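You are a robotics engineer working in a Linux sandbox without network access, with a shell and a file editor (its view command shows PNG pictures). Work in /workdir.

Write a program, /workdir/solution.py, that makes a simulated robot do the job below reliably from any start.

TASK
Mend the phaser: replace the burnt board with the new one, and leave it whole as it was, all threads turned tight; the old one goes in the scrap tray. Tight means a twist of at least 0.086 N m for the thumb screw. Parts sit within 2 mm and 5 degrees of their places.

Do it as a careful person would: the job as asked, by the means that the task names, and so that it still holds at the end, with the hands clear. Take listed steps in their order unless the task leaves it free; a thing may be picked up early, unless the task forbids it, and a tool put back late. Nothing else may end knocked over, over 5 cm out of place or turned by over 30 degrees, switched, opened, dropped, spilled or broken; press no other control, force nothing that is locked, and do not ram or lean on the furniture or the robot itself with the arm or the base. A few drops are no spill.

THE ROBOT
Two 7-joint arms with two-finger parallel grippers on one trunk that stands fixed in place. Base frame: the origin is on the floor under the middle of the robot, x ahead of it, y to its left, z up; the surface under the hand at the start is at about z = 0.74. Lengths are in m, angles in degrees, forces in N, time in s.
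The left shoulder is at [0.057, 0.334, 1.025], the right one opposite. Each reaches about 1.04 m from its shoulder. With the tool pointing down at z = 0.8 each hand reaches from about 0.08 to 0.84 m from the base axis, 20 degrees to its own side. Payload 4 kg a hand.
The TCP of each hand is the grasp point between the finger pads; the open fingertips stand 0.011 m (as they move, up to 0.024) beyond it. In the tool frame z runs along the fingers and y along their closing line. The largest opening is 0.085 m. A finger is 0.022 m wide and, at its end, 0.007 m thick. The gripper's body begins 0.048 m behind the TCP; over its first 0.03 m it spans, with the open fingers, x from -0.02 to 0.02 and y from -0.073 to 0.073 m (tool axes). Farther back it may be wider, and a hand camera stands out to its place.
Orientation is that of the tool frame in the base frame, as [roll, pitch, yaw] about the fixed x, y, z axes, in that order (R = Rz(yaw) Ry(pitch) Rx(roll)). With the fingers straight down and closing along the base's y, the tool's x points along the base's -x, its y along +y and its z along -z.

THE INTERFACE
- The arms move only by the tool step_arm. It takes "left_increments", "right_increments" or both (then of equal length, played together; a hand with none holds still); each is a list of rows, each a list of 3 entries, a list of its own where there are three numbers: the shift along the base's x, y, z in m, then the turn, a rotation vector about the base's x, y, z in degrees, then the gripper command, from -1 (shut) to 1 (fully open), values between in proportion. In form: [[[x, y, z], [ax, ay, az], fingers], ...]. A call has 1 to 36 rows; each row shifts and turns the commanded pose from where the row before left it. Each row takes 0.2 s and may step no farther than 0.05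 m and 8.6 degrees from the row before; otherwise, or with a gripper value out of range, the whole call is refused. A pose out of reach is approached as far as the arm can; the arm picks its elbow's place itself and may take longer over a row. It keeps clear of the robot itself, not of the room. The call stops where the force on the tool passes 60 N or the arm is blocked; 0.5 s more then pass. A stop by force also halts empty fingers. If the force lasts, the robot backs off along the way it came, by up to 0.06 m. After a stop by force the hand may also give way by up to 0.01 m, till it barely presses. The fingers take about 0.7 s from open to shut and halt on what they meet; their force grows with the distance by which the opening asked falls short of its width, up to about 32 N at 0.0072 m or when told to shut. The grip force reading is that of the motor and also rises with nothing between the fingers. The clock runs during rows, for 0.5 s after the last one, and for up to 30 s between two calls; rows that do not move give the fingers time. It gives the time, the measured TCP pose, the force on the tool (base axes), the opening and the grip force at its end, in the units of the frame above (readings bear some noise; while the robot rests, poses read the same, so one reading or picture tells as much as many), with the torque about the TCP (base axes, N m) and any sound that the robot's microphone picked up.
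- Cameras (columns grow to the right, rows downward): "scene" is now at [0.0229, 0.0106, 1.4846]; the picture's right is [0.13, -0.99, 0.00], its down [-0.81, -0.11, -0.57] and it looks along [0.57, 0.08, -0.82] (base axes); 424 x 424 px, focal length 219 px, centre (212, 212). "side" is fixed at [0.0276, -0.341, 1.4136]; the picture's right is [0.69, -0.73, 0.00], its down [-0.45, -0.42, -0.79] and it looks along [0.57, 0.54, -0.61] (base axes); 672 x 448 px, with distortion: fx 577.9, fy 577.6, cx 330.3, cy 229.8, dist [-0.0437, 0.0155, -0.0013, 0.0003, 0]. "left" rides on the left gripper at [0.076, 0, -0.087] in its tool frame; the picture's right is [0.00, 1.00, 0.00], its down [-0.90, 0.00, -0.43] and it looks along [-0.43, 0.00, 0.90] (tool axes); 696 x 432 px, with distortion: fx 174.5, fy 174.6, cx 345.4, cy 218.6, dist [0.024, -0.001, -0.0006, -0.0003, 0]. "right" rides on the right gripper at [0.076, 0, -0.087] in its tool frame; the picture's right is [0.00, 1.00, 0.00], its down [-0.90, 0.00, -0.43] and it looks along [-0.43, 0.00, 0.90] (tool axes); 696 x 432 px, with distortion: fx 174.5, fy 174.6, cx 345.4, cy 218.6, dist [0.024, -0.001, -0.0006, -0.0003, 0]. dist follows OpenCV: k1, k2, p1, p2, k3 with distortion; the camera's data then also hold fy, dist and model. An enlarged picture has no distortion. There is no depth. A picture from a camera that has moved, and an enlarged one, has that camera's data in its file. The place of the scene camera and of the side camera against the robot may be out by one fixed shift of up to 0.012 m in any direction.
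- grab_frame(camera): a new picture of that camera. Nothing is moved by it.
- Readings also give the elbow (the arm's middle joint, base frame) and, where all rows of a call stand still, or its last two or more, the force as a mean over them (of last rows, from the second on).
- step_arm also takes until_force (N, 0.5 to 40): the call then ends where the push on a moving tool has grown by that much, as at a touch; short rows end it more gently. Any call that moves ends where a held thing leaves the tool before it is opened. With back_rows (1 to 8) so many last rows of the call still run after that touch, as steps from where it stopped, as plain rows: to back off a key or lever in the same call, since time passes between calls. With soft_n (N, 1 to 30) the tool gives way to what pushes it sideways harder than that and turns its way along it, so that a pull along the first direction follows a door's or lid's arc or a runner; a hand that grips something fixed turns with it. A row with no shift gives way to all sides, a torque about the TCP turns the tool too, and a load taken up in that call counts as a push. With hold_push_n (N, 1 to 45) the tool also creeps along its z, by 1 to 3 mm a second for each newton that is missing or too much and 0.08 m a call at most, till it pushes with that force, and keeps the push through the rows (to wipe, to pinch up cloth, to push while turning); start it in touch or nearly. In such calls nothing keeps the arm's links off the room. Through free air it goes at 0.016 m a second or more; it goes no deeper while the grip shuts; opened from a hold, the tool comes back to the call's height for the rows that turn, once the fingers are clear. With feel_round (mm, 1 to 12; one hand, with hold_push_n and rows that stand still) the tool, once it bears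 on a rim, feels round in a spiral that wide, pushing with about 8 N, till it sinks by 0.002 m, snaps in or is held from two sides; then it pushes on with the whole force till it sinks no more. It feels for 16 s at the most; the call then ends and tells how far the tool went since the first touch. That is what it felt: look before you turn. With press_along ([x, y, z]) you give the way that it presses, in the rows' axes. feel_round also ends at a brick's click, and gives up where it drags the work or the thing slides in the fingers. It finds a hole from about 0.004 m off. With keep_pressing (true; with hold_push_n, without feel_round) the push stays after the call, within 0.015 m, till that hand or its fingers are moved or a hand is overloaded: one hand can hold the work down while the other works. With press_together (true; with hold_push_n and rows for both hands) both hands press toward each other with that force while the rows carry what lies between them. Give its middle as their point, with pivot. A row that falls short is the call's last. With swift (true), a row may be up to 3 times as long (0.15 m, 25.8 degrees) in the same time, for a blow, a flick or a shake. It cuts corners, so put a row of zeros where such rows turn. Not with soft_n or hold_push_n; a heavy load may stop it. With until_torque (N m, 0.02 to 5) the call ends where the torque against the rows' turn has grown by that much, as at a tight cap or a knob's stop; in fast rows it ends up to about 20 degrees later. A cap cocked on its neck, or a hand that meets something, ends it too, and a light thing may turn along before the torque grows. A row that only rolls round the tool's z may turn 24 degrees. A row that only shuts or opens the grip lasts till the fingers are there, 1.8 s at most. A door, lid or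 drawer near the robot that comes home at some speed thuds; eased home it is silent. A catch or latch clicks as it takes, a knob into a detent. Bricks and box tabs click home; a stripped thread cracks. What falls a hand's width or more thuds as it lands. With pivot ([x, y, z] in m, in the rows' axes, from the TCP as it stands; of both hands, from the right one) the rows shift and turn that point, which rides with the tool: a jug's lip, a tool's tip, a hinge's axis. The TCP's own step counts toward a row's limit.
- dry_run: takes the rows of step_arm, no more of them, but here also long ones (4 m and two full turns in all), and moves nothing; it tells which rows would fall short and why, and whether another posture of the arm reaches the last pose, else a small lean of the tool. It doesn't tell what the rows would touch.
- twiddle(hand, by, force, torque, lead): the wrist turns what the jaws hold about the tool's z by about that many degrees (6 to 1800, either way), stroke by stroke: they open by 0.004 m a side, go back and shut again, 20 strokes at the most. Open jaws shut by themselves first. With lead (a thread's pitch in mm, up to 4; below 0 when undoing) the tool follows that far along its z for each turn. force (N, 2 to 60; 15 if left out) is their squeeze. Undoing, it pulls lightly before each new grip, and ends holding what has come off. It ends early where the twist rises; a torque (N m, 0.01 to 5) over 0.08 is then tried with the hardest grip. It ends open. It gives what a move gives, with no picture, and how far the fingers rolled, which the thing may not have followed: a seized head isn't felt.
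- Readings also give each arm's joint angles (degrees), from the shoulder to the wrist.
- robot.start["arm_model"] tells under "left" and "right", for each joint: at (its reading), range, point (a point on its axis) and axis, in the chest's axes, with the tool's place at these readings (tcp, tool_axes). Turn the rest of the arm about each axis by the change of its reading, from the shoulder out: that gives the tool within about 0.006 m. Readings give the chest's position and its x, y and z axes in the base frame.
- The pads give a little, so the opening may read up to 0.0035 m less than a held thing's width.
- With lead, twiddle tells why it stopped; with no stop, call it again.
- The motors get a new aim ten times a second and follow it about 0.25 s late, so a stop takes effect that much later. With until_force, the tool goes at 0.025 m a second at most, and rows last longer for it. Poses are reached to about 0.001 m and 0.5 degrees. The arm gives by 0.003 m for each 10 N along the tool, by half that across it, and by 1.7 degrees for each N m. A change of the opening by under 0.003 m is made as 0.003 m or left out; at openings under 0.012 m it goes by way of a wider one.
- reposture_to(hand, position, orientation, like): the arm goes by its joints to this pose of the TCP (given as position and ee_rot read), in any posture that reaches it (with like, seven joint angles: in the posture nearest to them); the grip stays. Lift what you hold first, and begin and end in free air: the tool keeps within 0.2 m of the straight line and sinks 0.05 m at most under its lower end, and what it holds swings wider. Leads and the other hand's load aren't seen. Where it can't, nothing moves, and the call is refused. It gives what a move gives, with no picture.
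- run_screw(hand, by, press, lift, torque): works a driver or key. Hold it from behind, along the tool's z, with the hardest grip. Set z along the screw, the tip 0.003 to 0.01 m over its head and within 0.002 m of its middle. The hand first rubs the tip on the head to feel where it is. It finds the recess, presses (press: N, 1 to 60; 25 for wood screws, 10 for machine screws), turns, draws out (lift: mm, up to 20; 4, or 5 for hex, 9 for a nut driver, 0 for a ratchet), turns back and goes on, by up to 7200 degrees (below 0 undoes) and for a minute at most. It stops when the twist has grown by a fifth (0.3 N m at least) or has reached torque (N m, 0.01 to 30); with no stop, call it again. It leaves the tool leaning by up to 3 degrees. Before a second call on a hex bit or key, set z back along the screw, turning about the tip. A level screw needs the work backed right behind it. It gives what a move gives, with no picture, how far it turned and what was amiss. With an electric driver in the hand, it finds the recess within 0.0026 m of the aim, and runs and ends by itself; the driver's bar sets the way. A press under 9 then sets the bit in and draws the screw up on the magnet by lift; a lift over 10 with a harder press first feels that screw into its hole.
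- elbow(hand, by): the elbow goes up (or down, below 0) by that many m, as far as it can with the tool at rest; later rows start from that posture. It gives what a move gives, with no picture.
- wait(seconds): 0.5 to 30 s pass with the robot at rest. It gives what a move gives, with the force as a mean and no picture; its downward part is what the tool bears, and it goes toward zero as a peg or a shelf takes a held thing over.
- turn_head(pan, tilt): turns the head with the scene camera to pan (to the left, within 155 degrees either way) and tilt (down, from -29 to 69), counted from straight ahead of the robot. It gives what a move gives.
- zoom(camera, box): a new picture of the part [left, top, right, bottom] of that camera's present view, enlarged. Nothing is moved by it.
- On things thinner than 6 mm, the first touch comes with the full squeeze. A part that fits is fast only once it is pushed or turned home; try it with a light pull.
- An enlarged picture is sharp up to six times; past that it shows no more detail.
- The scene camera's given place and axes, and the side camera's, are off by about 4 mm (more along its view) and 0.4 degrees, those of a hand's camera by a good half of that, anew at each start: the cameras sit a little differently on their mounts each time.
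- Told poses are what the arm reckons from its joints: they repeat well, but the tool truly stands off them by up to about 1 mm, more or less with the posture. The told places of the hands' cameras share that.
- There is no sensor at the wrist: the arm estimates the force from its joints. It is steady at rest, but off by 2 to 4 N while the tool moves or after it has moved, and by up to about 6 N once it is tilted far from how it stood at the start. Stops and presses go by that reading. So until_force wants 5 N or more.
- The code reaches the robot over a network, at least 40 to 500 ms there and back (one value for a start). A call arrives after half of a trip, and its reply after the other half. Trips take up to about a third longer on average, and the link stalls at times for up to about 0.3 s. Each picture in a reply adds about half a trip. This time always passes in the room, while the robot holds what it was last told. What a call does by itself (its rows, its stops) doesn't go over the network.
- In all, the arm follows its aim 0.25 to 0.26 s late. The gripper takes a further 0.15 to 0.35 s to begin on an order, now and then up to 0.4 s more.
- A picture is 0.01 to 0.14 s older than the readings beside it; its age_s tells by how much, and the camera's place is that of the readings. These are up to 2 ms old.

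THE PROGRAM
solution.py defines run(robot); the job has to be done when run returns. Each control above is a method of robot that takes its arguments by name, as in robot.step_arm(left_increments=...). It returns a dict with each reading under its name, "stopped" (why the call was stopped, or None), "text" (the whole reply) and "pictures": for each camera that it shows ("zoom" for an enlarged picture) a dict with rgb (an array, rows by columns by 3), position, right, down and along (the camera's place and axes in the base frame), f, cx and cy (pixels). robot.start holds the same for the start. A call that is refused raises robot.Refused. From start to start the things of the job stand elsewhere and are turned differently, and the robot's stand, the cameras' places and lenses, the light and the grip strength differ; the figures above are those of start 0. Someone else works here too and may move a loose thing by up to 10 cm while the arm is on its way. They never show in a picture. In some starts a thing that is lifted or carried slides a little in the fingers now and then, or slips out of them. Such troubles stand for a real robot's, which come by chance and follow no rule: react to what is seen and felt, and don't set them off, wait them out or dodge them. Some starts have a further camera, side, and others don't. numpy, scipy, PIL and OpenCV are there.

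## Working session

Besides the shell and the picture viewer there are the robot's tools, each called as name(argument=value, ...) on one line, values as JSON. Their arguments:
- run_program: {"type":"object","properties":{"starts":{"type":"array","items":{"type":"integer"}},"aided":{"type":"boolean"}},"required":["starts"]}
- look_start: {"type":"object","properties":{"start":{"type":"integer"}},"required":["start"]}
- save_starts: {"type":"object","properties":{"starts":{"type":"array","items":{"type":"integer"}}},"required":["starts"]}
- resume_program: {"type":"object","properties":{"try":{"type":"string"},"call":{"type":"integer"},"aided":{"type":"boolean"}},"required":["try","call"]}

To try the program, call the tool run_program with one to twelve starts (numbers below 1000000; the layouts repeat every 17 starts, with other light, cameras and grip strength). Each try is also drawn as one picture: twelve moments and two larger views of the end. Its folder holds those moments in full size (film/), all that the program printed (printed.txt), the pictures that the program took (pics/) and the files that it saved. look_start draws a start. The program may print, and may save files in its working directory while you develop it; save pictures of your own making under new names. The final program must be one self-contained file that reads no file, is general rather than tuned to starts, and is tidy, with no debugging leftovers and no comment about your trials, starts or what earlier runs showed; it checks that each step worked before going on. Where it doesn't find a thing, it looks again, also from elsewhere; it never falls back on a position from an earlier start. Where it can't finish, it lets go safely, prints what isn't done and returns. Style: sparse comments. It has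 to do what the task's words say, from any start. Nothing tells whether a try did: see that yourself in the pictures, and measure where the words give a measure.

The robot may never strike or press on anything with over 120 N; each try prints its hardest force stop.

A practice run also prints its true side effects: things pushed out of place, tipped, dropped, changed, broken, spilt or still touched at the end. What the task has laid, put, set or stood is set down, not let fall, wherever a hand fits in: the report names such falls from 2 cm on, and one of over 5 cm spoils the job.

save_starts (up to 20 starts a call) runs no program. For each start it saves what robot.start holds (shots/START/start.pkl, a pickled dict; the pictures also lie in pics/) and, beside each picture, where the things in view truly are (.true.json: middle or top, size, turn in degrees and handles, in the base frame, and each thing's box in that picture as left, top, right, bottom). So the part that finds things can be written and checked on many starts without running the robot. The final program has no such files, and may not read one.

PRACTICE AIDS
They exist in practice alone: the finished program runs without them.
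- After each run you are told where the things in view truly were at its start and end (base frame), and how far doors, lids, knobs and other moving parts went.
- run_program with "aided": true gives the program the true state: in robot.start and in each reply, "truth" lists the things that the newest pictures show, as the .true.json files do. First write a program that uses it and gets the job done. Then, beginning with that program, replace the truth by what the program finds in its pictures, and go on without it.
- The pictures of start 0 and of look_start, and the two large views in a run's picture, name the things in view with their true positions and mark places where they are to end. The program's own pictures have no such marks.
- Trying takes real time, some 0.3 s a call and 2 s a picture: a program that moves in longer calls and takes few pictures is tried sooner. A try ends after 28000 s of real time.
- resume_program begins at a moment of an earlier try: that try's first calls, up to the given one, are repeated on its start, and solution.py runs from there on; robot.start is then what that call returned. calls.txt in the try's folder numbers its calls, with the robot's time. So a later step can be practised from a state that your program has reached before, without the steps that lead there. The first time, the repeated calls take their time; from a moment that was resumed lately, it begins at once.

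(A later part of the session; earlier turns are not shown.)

```bash
cd /workdir && ls && ls dev src && wc -l src/*.py && cat src/a_head.py src/b_see.py
```

```text
dev
lst.py
m.png
m1.png
m2.png
m3.png
mont.py
pics
runs
shots
solution.py
src
start0
dev:
SH.pkl
build.py
data1.py
ed.py
last.py
lg.sh
lib.py
mk.sh
pr.sh
show.py
t1.py
t2.py
t3.py
t4.py
t5.py
tile.py
trace.py
vl.py
x.py
x_ins.py
x_lost.py

src:
a_head.py
b_see.py
b_things.py
c_hand.py
d_job.py
   55 src/a_head.py
  203 src/b_see.py
  122 src/b_things.py
  153 src/c_hand.py
  452 src/d_job.py
  985 total
"""Mend the phaser: open it, swap the burnt board for the new one, close it and tighten both thumb screws."""
from collections import namedtuple

import cv2
import numpy as np
from scipy.optimize import least_squares
from scipy.spatial.transform import Rotation as Rot

TABLE = 0.74
UP = np.array([0.0, 0.0, 1.0])
DOWN = Rot.from_euler('xyz', [180, 0, 180], degrees=True)
TIP = 0.024     # from the TCP out to the fingertips
WRIST = 0.3335  # from the fingertips back to the wrist's centre
CAMERA = np.array([0.0757, 0, -0.0872 - TIP])  # from the fingertips, in tool axes
REACH = 0.726   # from the shoulder to the wrist's centre, with the elbow still bent


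class Stuck(Exception):
    """The job can't go on."""


class Lost(Exception):
    """The held thing has left the fingers."""


class Pose(namedtuple('Pose', 'xy z yaw')):
    """Where a thing stands. At yaw 0 its long side runs along y."""

    def point(self, x=0.0, y=0.0, z=0.0):
        return at(self.xy + turned(self.yaw) @ [x, y], self.z + z)

    def moved(self, x=0.0, y=0.0, z=0.0):
        return Pose(self.point(x, y)[:2], self.z + z, self.yaw)


def turned(yaw):
    c, s = np.cos(np.radians(yaw)), np.sin(np.radians(yaw))
    return np.array([[c, -s], [s, c]])


def wrap(angle, period=360.0):
    return (angle + period / 2) % period - period / 2


def at(xy, z):
    return np.array([xy[0], xy[1], z])


def apart(a, b):
    return float(np.linalg.norm(np.asarray(a)[:2] - np.asarray(b)[:2]))


def attitude(yaw, lean=(0, 0)):
    """The tool pointing down, turned by yaw, then leant by a level rotation vector."""
    return Rot.from_rotvec([lean[0], lean[1], 0], degrees=True) * Rot.from_euler('z', yaw, degrees=True) * DOWN


class View:
    """One picture with its camera."""

    def __init__(self, picture, shift=(0, 0, 0), tool=None):
        self.rgb = picture['rgb']
        self.position = np.array(picture['position'], float) + shift
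        self.axes = np.array([picture['right'], picture['down'], picture['along']], float)
        self.focal = np.array([picture['f'], picture.get('fy', picture['f'])], float)
        self.centre = np.array([picture['cx'], picture['cy']], float)
        self.dist = picture.get('dist')
        self.tool = tool
        self.logs = np.log(cv2.GaussianBlur(self.rgb.astype(np.float32), (0, 0), 0.8) + 12)
        tints = (self.logs - self.logs[..., 1:2])[::4, ::4].reshape(-1, 3)
        greys = tints[np.abs(tints).max(1) < 0.2]
        if len(greys) > 0.05 * len(tints):
            self.logs -= np.median(greys, axis=0)

    def project(self, points):
        local = (np.asarray(points) - self.position) @ self.axes.T
        xy = local[..., :2] / np.maximum(local[..., 2:], 1e-3)
        if self.dist is not None:
            r2 = np.minimum((xy ** 2).sum(-1, keepdims=True), 9)
            xy = xy * (1 + self.dist[0] * r2 + self.dist[1] * r2 ** 2)
        return xy * self.focal + self.centre

    def sample(self, points):
        """The logarithms of red, green and blue where a grid of points is seen."""
        pixels = (self.project(points) - 0.5).astype(np.float32)
        return cv2.remap(self.logs, pixels, None, cv2.INTER_LINEAR, borderMode=cv2.BORDER_REPLICATE)

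    def shows(self, points):
        """Which points lie in the picture and aren't behind the camera's own fingers."""
        pixels = self.project(points)
        seen = ((pixels > 2) & (pixels < np.array(self.rgb.shape[1::-1]) - 2)).all(-1)
        if self.tool:
            position, rot, width = self.tool
            eye, ray = rot.inv().apply(self.position - position), (points - self.position) @ rot.as_matrix()
            for back, low, high in ((0.012, 0.0255, 0.009), (0.014, 0.016, 0.021), (0.021, -0.012, 0.04)):
                for side in (-1, 1):
                    corners = np.array([[-back, side * (width / 2 - 0.001), -0.05], [back, side * (width / 2 + high), low]])
                    first, second = (corners[0] - eye) / (ray + 1e-9), (corners[1] - eye) / (ray + 1e-9)
                    seen &= np.minimum(first, second).max(-1) > np.minimum(np.maximum(first, second).min(-1), 1)
        return seen

    def box(self, point, half):
        """The part of the picture that shows this much to either side of a point."""
        height, width = self.rgb.shape[:2]
        u, v = self.project(point)
        across = half * self.focal[0] / ((point - self.position) @ self.axes[2])
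        across = int(np.clip(across, width / 12, width / 2 - 1))
        tall = int(round(across * height / width))
        u, v = int(np.clip(u, across, width - across)), int(np.clip(v, tall, height - tall))
        return [u - across, v - tall, u + across, v + tall]


Blob = namedtuple('Blob', 'xy long short yaw fill')


class Plan:
    """A view laid flat on a level plane, with its colours sorted."""

    def __init__(self, view, xy, half, z, cell):
        self.cell, self.origin = cell, np.asarray(xy)[:2] - half
        steps = np.arange(int(2 * half / cell) + 1) * cell
        self.grid = np.dstack([*np.meshgrid(self.origin[0] + steps, self.origin[1] + steps), np.full((len(steps),) * 2, z)])
        self.logs, self.seen = view.sample(self.grid), view.shows(self.grid)
        red, green, blue = self.logs.transpose(2, 0, 1)
        self.warm, self.yellow, self.light = red - green, green - blue, self.logs.max(-1)
        self.red = self.seen & (self.warm > 0.37) & (self.yellow < 0.3 * self.warm)
        self.orange = self.seen & (self.warm > 0.37) & ~self.red
        self.wood = self.seen & (self.warm > 0.1) & (self.warm < 0.37) & (self.yellow > 0.2)
        self.green = self.seen & (self.warm < -0.17) & (self.yellow > 0.12)

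    def dark(self, size, by=0.5):
        """Patches narrower than a size that are darker than what lies round them."""
        kernel = np.ones((int(size / self.cell) | 1,) * 2, np.uint8)
        return self.seen & (cv2.morphologyEx(self.light, cv2.MORPH_BLACKHAT, kernel) > by)

    def blobs(self, mask, tidy=0.002):
        size = max(1, int(round(tidy / self.cell))) | 1
        mask = cv2.morphologyEx(mask.astype(np.uint8), cv2.MORPH_OPEN, np.ones((size, size), np.uint8))
        found = []
        for outline in cv2.findContours(mask, cv2.RETR_LIST, cv2.CHAIN_APPROX_SIMPLE)[0]:
            area = -cv2.contourArea(outline, True)
            if area > 3:
                middle, (a, b), angle = cv2.minAreaRect(outline)
                found.append(Blob(self.origin + np.array(middle) * self.cell, (max(a, b) + 1) * self.cell,
                                  (min(a, b) + 1) * self.cell, wrap(angle + 90 * (a > b), 180), area / (a * b)))
        return found

    def share(self, mask, xy, inner, outer):
        """How much of a ring round a point lies in a mask."""
        distance = np.linalg.norm(self.grid[..., :2] - xy, axis=-1)
        ring = self.seen & (distance >= inner) & (distance <= outer)
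        return mask[ring].mean() if ring.any() else 0.0


# An outline is a table of edge points: x, y, z, the outward normal's x and y, and 1 if the thing's
# side blurs that edge when it faces the camera.
def rectangle(width, length, z, walled=0, corner=0.0015, y=0.0, step=0.002):
    points = []
    for side in (-1, 1):
        points += [[side * width / 2, y + t, z, side, 0, walled] for t in np.arange(corner - length / 2, length / 2 - corner + 1e-6, step)]
        points += [[t, y + side * length / 2, z, 0, side, walled] for t in np.arange(corner - width / 2, width / 2 - corner + 1e-6, step)]
    return np.array(points)


def circle(radius, z, walled=0, y=0.0, count=32):
    angle = np.arange(count) * 2 * np.pi / count
    return np.array([[radius * c, y + radius * s, z, c, s, walled] for c, s in zip(np.cos(angle), np.sin(angle))])


def placed(outline, pose):
    turn = turned(pose.yaw)
    points = np.c_[outline[:, :2] @ turn.T + pose.xy, outline[:, 2] + pose.z]
    return points, np.c_[outline[:, 3:5] @ turn.T, np.zeros(len(outline))]


def edges(view, outline, pose, span):
    """The usable points of an outline, offsets across it, and the contrast at each offset."""
    points, normals = placed(outline, pose)
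    usable = view.shows(points) & ((outline[:, 5] == 0) | (((view.position - points) * normals).sum(1) < 0.003))
    if usable.sum() < 8:
        return None
    points, normals = points[usable], normals[usable]
    step = 0.5 * np.median(np.linalg.norm(points - view.position, axis=1)) / view.focal[0]
    offsets = np.arange(-int(span / step) - 4, int(span / step) + 5) * step
    grid = points[:, None] + offsets[:, None] * normals[:, None]
    along = 3 * step * np.cross(normals, UP)[:, None]
    logs = sum(view.sample(grid + k * along) for k in (-1, 0, 1)) / 3
    return usable, offsets[3:-3], np.linalg.norm(logs[:, 6:] - logs[:, :-6], axis=-1)


def align(view, outline, pose, span, swing, rise):
    """The pose near a guess at which an outline meets the most contrast, and that contrast."""
    sight = view.position - pose.point()
    found = edges(view, outline, pose, span + (np.radians(swing) + rise / sight[2]) * np.abs(outline[:, :2]).max())
    if found is None:
        return pose, 0.0
    usable, offsets, contrast = found
    contrast = cv2.blur(np.tanh(contrast / 0.4), (3, 1))
    points, normals = placed(outline[usable], pose)
    arms = points - pose.point()
    effects = np.c_[normals[:, :2], np.radians(np.cross(arms, normals)[:, 2]), (arms * normals).sum(1) / sight[2]]
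    ranges = [np.linspace(-limit, limit, count if limit else 1) for limit, count in ((span, 17), (span, 17), (swing, 9), (rise, 9))]
    tries = np.array(np.meshgrid(*ranges)).reshape(4, -1).T
    index = np.clip(np.round((tries @ effects.T - offsets[0]) / (offsets[1] - offsets[0])).astype(int), 0, len(offsets) - 1)
    scores = contrast[np.arange(len(points)), index].sum(1)
    x, y, turn, up = tries[scores.argmax()]
    return Pose(pose.xy + [x, y] + up * sight[:2] / sight[2], pose.z + up, pose.yaw + turn), scores.max()


def edge_points(view, outline, pose, span):
    """The points of an outline that show an edge close by, the rays to those edges, and how many were usable."""
    found = edges(view, outline, pose, span)
    if found is None:
        return outline[:0], np.zeros((0, 3)), len(outline)
    usable, offsets, contrast = found
    index = (contrast * (1 - 0.5 * (offsets / span) ** 2)).argmax(1).clip(1, len(offsets) - 2)
    before, peak, after = (contrast[np.arange(len(index)), index + k] for k in (-1, 0, 1))
    sharp = (peak > 0.07) & (peak >= before) & (peak >= after)
    offset = offsets[index] + (offsets[1] - offsets[0]) * (after - before) / (2 * np.maximum(2 * peak - before - after, 1e-6))
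    points, normals = placed(outline[usable], pose)
    return outline[usable][sharp], (points + offset[:, None] * normals - view.position)[sharp], usable.sum()


def misses(points, rays, eye, pose):
    """How far outside an outline's points the rays pass."""
    spots, normals = placed(points, pose)
    return ((eye + rays * ((spots[:, 2] - eye[2]) / rays[:, 2])[:, None] - spots) * normals).sum(1)


def fit(view, outline, pose, span=0.0024, swing=2.0, rise=0.0):
    """Fit an outline to a view. Gives the pose and the share of the outline that was seen in its place."""
    pose = align(view, outline, pose, span, swing, rise)[0]
    for window in (0.0012, 0.0007, 0.0005):
        points, rays, count = edge_points(view, outline, pose, window)
        if len(points) < 8:
            return pose, 0.0

        def varied(v):
            return Pose(pose.xy + v[:2] / 1000, pose.z + bool(rise) * v[2] / 1000, pose.yaw + bool(swing) * v[3])

        result = least_squares(lambda v: np.r_[1000 * misses(points, rays, view.position, varied(v)), 0.05 * v],
                               np.zeros(4), loss='cauchy', f_scale=0.2)
        pose = varied(result.x)
    return pose, (np.abs(result.fun[:-4]) < 0.35).sum() / count


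def camera_error(views, outline, poses, z):
    """How far a hand's camera sits off its told place, in tool axes, from views of one thing at several rolls."""
    found = [edge_points(view, outline, pose, 0.0006) for view, pose in zip(views, poses)]
    xy, yaw = np.mean([pose.xy for pose in poses], axis=0), poses[0].yaw

    def residuals(v):
        return 1000 * np.concatenate([
            misses(points, rays, view.position + view.tool[1].apply(v[:3] / 1000), Pose(xy + v[3:5] / 1000, z, yaw + turn))
            for view, (points, rays, _), turn in zip(views, found, v[5:])])

    rough = least_squares(residuals, np.zeros(5 + len(views)))
    return least_squares(residuals, rough.x, loss='cauchy', f_scale=0.2).x[:3] / 1000
```

```bash
cd /workdir && cat src/b_things.py src/c_hand.py
```

```text
# Heights are those of the pedal's rim, the plate's top, a board's top face and a screw head's underside.
RIM = TABLE + 0.0675
PLATE_ON, PLATE_DOWN = RIM + 0.004, TABLE + 0.0062
BOARD_IN, BOARD_DOWN = RIM - 0.019, TABLE + 0.0085
BLOCK_TOP, TRAY_FLOOR = TABLE + 0.018, TABLE + 0.004
SCREW_AT, SOCKETS_AT, PLUG_AT, PARKED_AT = 0.0525, 0.014, 0.022, 0.022
SHANK, PITCH = 0.009, 0.0007
PAD_TOP, CAP_TOP, HEAD_TOP = 0.009, 0.0155, 0.0135

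PAD = rectangle(0.0337, 0.0435, 0.0085, corner=0.003)
LID = rectangle(0.058, 0.118, 0, corner=0.005, step=0.003)
PLATE_HOLES = [circle(0.00255, 0, y=side * SCREW_AT, count=16) for side in (-1, 1)]
CLOSED = np.vstack([LID[np.abs(LID[:, 0]) > 0.013], PAD[PAD[:, 3] == 0]])
CASE = np.vstack([LID, rectangle(0.0529, 0.1129, 0, corner=0.003, step=0.003),
                  *(circle(0.0019, 0, y=side * SCREW_AT, count=16) for side in (-1, 1))])
SOCKETS = np.vstack([rectangle(0.0205, 0.0049, -0.0208, corner=0.0008, y=SOCKETS_AT + PLUG_AT, step=0.001),
                     rectangle(0.0115, 0.0049, -0.0208, corner=0.0008, y=SOCKETS_AT - PLUG_AT, step=0.001)])
BOARD = rectangle(0.044, 0.058, 0, step=0.0015)
BLOCK_HOLES = [circle(0.0026, 0, y=side * PARKED_AT, count=16) for side in (-1, 1)]


def spot_plates(plan):
    found = []
    for pad in plan.blobs(plan.dark(0.05) & ~plan.orange, 0.006):
        if 0.034 < pad.long < 0.06 and 0.026 < pad.short < 0.052 and pad.fill > 0.7:
            ends = [min(plan.share(plan.orange, pad.xy + turned(pad.yaw + turn) @ [0, side * 0.038], 0, 0.008)
                        for side in (-1, 1)) for turn in (0, 90)]
            if max(ends) > 0.4:
                found.append(pad._replace(yaw=wrap(pad.yaw + 90 * np.argmax(ends), 180)))
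    return found


def spot_pedals(plan):
    """Plates with the wooden jig round them rather than the white of a card."""
    return [pad for pad in spot_plates(plan) if plan.share(plan.wood, pad.xy, 0.04, 0.08) > 0.12
            and plan.share(~plan.wood & (plan.light > np.percentile(plan.light[plan.orange], 90)), pad.xy, 0.07, 0.1) < 0.4]


def spot_blocks(plan):
    return [b for b in plan.blobs(plan.wood, 0.004) if 0.076 < b.long < 0.098 and 0.03 < b.short < 0.068 and b.fill > 0.55]


def spot_trays(plan):
    return [b for b in plan.blobs(plan.red, 0.004) if 0.1 < b.long < 0.16 and 0.06 < b.short < 0.14]


def spot_new_boards(plan):
    return [cap for cap in plan.blobs(plan.red | plan.orange, 0.004) if 0.012 < cap.short and cap.long < 0.036
            and plan.share(plan.green, cap.xy, 0.013, 0.024) > 0.12]


def spot_burnt_boards(plan):
    return [b for b in plan.blobs(plan.dark(0.075, 0.4), 0.006) if 0.014 < b.short and b.long < 0.08
            and plan.share(plan.orange, b.xy, 0.026, 0.036) < 0.4 and plan.share(plan.green, b.xy, 0, 0.024) < 0.4]


# level: how far above the thing's height its spotted part lies; half: how much of the table a close look takes in
Thing = namedtuple('Thing', 'name outline spot level half')
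PEDAL = Thing('pedal', CLOSED, spot_pedals, 0.007, 0.08)
PLATE = Thing('back plate', np.vstack([LID, PAD[PAD[:, 3] == 0], *PLATE_HOLES]), spot_plates, 0.007, 0.08)
BLOCK = Thing('screw block', rectangle(0.044, 0.084, 0), spot_blocks, -0.004, 0.07)
TRAY = Thing('scrap tray', None, spot_trays, 0.012, 0.2)
NEW_BOARD = Thing('new board', BOARD, spot_new_boards, 0.01, 0.07)
BURNT_BOARD = Thing('burnt board', BOARD, spot_burnt_boards, 0.003, 0.07)


def spot(view, thing, guess, within):
    """The rough pose of the thing that lies nearest to a guess, or None."""
    cell = max(0.0006, np.linalg.norm(guess.point() - view.position) / view.focal[0] * 0.7)
    found = thing.spot(Plan(view, guess.xy, within + 0.08, guess.z + thing.level, cell))
    blob = min((b for b in found if apart(b.xy, guess.xy) < within), key=lambda b: apart(b.xy, guess.xy), default=None)
    return blob and Pose(blob.xy, guess.z, guess.yaw + wrap(blob.yaw - guess.yaw, 180))


def measure(view, thing, guess, rise):
    """The exact pose of a thing in a close view, or None."""
    rough = spot(view, thing, guess, 0.04)
    if rough is None:
        return None
    if thing.outline is BOARD:
        span = 0.004 if thing is NEW_BOARD else 0.012
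        rough = max((align(view, BOARD, rough._replace(yaw=yaw), span, 4, 0) for yaw in range(-90, 90, 9)), key=lambda r: r[1])[0]
    pose, share = fit(view, thing.outline, rough, 0.003, 2, rise)
    return pose if share > 0.55 else None


def long_end(view, board):
    """The board's pose with y toward the long one of its two white plug marks, or None if they can't be told apart."""
    def marked(pose):
        lines = [(side * x, PLUG_AT + y, 0, 1) for side in (-1, 1) for x in (0.008, 0.009, 0.01) for y in (-0.0021, 0.0021)]
        lines += [(side * x, end * PLUG_AT + y, 1, 0) for side in (-1, 1) for x, end in ((0.011, 1), (0.006, -1))
                  for y in (-0.001, 0, 0.001)]
        across = np.array([-0.001, 0.001, -0.0003, 0, 0.0003])
        red = view.sample(np.array([[pose.point(x + t * dx, y + t * dy) for t in across] for x, y, dx, dy in lines]))[..., 0]
        return np.clip(red[:, 2:].max(1) - red[:, :2].max(1), 0, 0.3).mean()

    flipped = board._replace(yaw=wrap(board.yaw + 180))
    lead = marked(board) - marked(flipped)
    return None if abs(lead) < 0.06 else board if lead > 0 else flipped


def measure_head(view, guess, within=0.004):
    """The pose of an upright screw, known by the flat disc inside its head's knurled ring, or None."""
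    plan = Plan(view, guess.xy, within + 0.0084, guess.z + HEAD_TOP, 0.00015)
    slopes = np.gradient(cv2.GaussianBlur(plan.logs, (0, 0), 1), axis=(0, 1))
    rough = np.tanh(np.linalg.norm(np.concatenate(slopes, -1), axis=-1) / 0.04)
    radius = np.hypot(*np.mgrid[-56:57, -56:57]) * plan.cell
    ring, inside, disc = (cv2.filter2D(rough, -1, mask / mask.sum())[56:-56, 56:-56]
                          for mask in (abs(radius - 0.0077) < 0.0004, abs(radius - 0.0067) < 0.0003, radius < 0.007))
    score = ring - 0.7 * inside - 0.5 * disc
    best = np.unravel_index(score.argmax(), score.shape)
    return guess._replace(xy=plan.grid[56:, 56:][best][:2]) if score[best] > 0.42 else None


def measure_near(outline):
    """A function that measures a thing near its expected pose, or gives None."""
    def near(view, guess):
        pose, share = fit(view, outline, guess, 0.004, 6)
        return pose if share > 0.35 else None
    return near


class Hand:
    """One arm. Its positions are those of the point between the fingertips."""

    def __init__(self, robot, side):
        self.robot, self.side = robot, side
        self.sign = 1 if side == 'left' else -1
        self.shoulder = np.array([0.06, 0.335 * self.sign, 1.025])
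        self.camera_shift = np.zeros(3)
        self.held = None
        self.read(robot.wait(seconds=0.5))
        self.opening = self.width
        self.sync()
        self.wide = View(robot.grab_frame(camera=side)['pictures'][side])
        self.camera_axes = self.rot.inv().apply(self.wide.axes)
        self.camera_offset = self.pos + self.rot.apply(CAMERA) - self.wide.position

    def read(self, reply):
        self.reply = reply
        self.rot = Rot.from_euler('xyz', reply[self.side + '_ee_rot'], degrees=True)
        self.pos = reply[self.side + '_position'] + TIP * self.rot.apply(UP)
        self.width = reply[self.side + '_width']
        return reply

    def sync(self):
        """Take the measured pose for the commanded one."""
        self.aim, self.aim_rot = self.pos.copy(), self.rot
        tilt = np.cross(-UP, self.rot.apply(UP))[:2]
        self.lean = tilt * np.degrees(np.arcsin(min(np.linalg.norm(tilt), 1))) / max(np.linalg.norm(tilt), 1e-9)
        upright = Rot.from_rotvec([*-self.lean, 0], degrees=True) * self.rot * DOWN.inv()
        about = self.sign * (140 - self.reply[self.side + '_joint angles'][6])
        self.yaw = about + wrap(upright.as_rotvec(degrees=True)[2] - about)

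    def yaw_for(self, yaw, period=360.0):
        """The smallest equivalent of a yaw that the wrist can roll to, or None."""
        options = [y for y in wrap(yaw, period) + period * np.arange(-2, 3) if -15 <= y * self.sign <= 280]
        return min(options, key=abs, default=None)

    def reaches(self, point, lean=(0, 0)):
        return np.linalg.norm(point - WRIST * attitude(0, lean).apply(UP) - self.shoulder) <= REACH

    def lean_for(self, point, axis=None):
        """The least lean, about a given level axis or the best one, that brings a point within reach."""
        away = (point - self.shoulder)[:2]
        best = np.array([away[1], -away[0]]) / np.linalg.norm(away)
        axis = best if axis is None else axis * np.copysign(1, axis @ best)
        return next((angle * axis for angle in np.arange(0, 45, 0.25) if self.reaches(point, angle * axis)), 45 * axis)

    def row(self, point=None, rot=None):
        """The row that takes the commanded pose there."""
        point, rot = self.aim if point is None else point, self.aim_rot if rot is None else rot
        turn = np.round((rot * self.aim_rot.inv()).as_rotvec(degrees=True), 1)
        rot = Rot.from_rotvec(turn, degrees=True) * self.aim_rot
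        swing = TIP * (rot.apply(UP) - self.aim_rot.apply(UP))
        shift = np.round(point - self.aim - swing, 4)
        self.aim, self.aim_rot = self.aim + shift + swing, rot
        return [shift.tolist(), turn.tolist(), float(np.clip(self.opening / 0.0425 - 1, -1, 1))]

    def rows(self, point=None, yaw=None, lean=None, step=0.03, turn=8.0):
        start, yaw0, lean0 = self.aim.copy(), self.yaw, self.lean
        point = start if point is None else np.asarray(point, float)
        self.yaw = yaw0 if yaw is None else yaw
        self.lean = lean0 if lean is None else np.asarray(lean, float)
        angle = abs(self.yaw - yaw0) + np.linalg.norm(self.lean - lean0)
        count = max(1, int(np.ceil(max(np.linalg.norm(point - start) / step, angle / turn))))
        return [self.row(start + t * (point - start), attitude(yaw0 + t * (self.yaw - yaw0), lean0 + t * (self.lean - lean0)))
                for t in np.arange(1, count + 1) / count]

    def roll_rows(self, yaw, rise=0.0):
        """Quick rows that only roll about the tool's z."""
        count = max(1, int(np.ceil(abs(yaw - self.yaw) / 23.5)))
        turn, self.yaw = Rot.from_euler('z', (self.yaw - yaw) / count, degrees=True), yaw
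        return [self.row(point, self.aim_rot * turn) for point in np.linspace(self.aim, self.aim + rise * UP, count + 1)[1:]]

    def grip_row(self, opening):
        self.opening = opening
        return [self.row()]

    def play(self, rows, **options):
        """Run rows; tells whether they were stopped."""
        for first in range(0, len(rows), 36):
            stopped = self.read(self.robot.step_arm(**{self.side + '_increments': rows[first:first + 36]}, **options))['stopped']
            if stopped:
                self.sync()
            if self.held and (self.width < 0.008 or 'left the tool' in (stopped or '')):
                self.held = None
                raise Lost()
            if stopped:
                return True
        return False

    def go(self, rows):
        if self.play(rows + [self.row()]):
            raise Stuck(f'the {self.side} arm was stopped ({self.reply["stopped"]})')

    def move(self, point=None, yaw=None, lean=None, step=0.03):
        self.go(self.rows(point, yaw, lean, step))

    def roll(self, yaw):
        if abs(yaw - self.yaw) > 1:
            self.go(self.roll_rows(yaw))

    def grip(self, opening):
        if opening > 0:
            self.held = None
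        self.play(self.grip_row(opening))

    def settle(self, point):
        """Go to a point and trim off what the arm misses it by."""
        self.move(point, step=0.01)
        for _ in range(3):
            if apart(self.pos, point) < 0.0003:
                break
            self.aim[:2] += 0.7 * (self.pos - self.aim)[:2]
            self.move(point)

    def touch(self, z, force=6, step=0.002):
        """Go down to a height; tells whether something was met first."""
        met = self.play(self.rows(at(self.aim, z), step=step), until_force=force)
        if self.pos[2] > self.aim[2] + 0.0012:
            met = True
            self.move(at(self.aim, self.pos[2]))
        return met

    def twiddle(self, **options):
        self.read(self.robot.twiddle(hand=self.side, **options))
        self.sync()
        return self.reply['stopped'] or ''

    def hold(self, pose):
        """Note where a gripped thing sits in the fingers."""
        self.held = self.rot.inv().apply(pose.point() - self.pos), pose.yaw - self.yaw

    def carried(self):
        point = self.pos + self.rot.apply(self.held[0])
        return Pose(point[:2], point[2], self.yaw + self.held[1])

    def grip_for(self, pose):
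        """The fingertips' place, yaw and lean that bring the held thing to a pose, as level as it is now."""
        yaw = self.yaw_for(pose.yaw - self.held[1])
        yaw = self.yaw + wrap(pose.yaw - self.held[1] - self.yaw) if yaw is None else yaw
        lean = turned(yaw - self.yaw) @ self.lean
        return pose.point() - attitude(yaw, lean).apply(self.held[0]), yaw, lean

    def look(self, point=None, half=None):
        """A picture from the hand's camera, enlarged round a point if one is given."""
        if point is None:
            picture = self.robot.grab_frame(camera=self.side)['pictures'][self.side]
        else:
            self.wide.position, self.wide.axes = self.pos + self.rot.apply(CAMERA), self.rot.apply(self.camera_axes)
            picture = self.robot.zoom(camera=self.side, box=self.wide.box(point, half))['pictures']['zoom']
        return View(picture, self.camera_offset + self.rot.apply(self.camera_shift), (self.pos - TIP * self.rot.apply(UP), self.rot, self.width))
```

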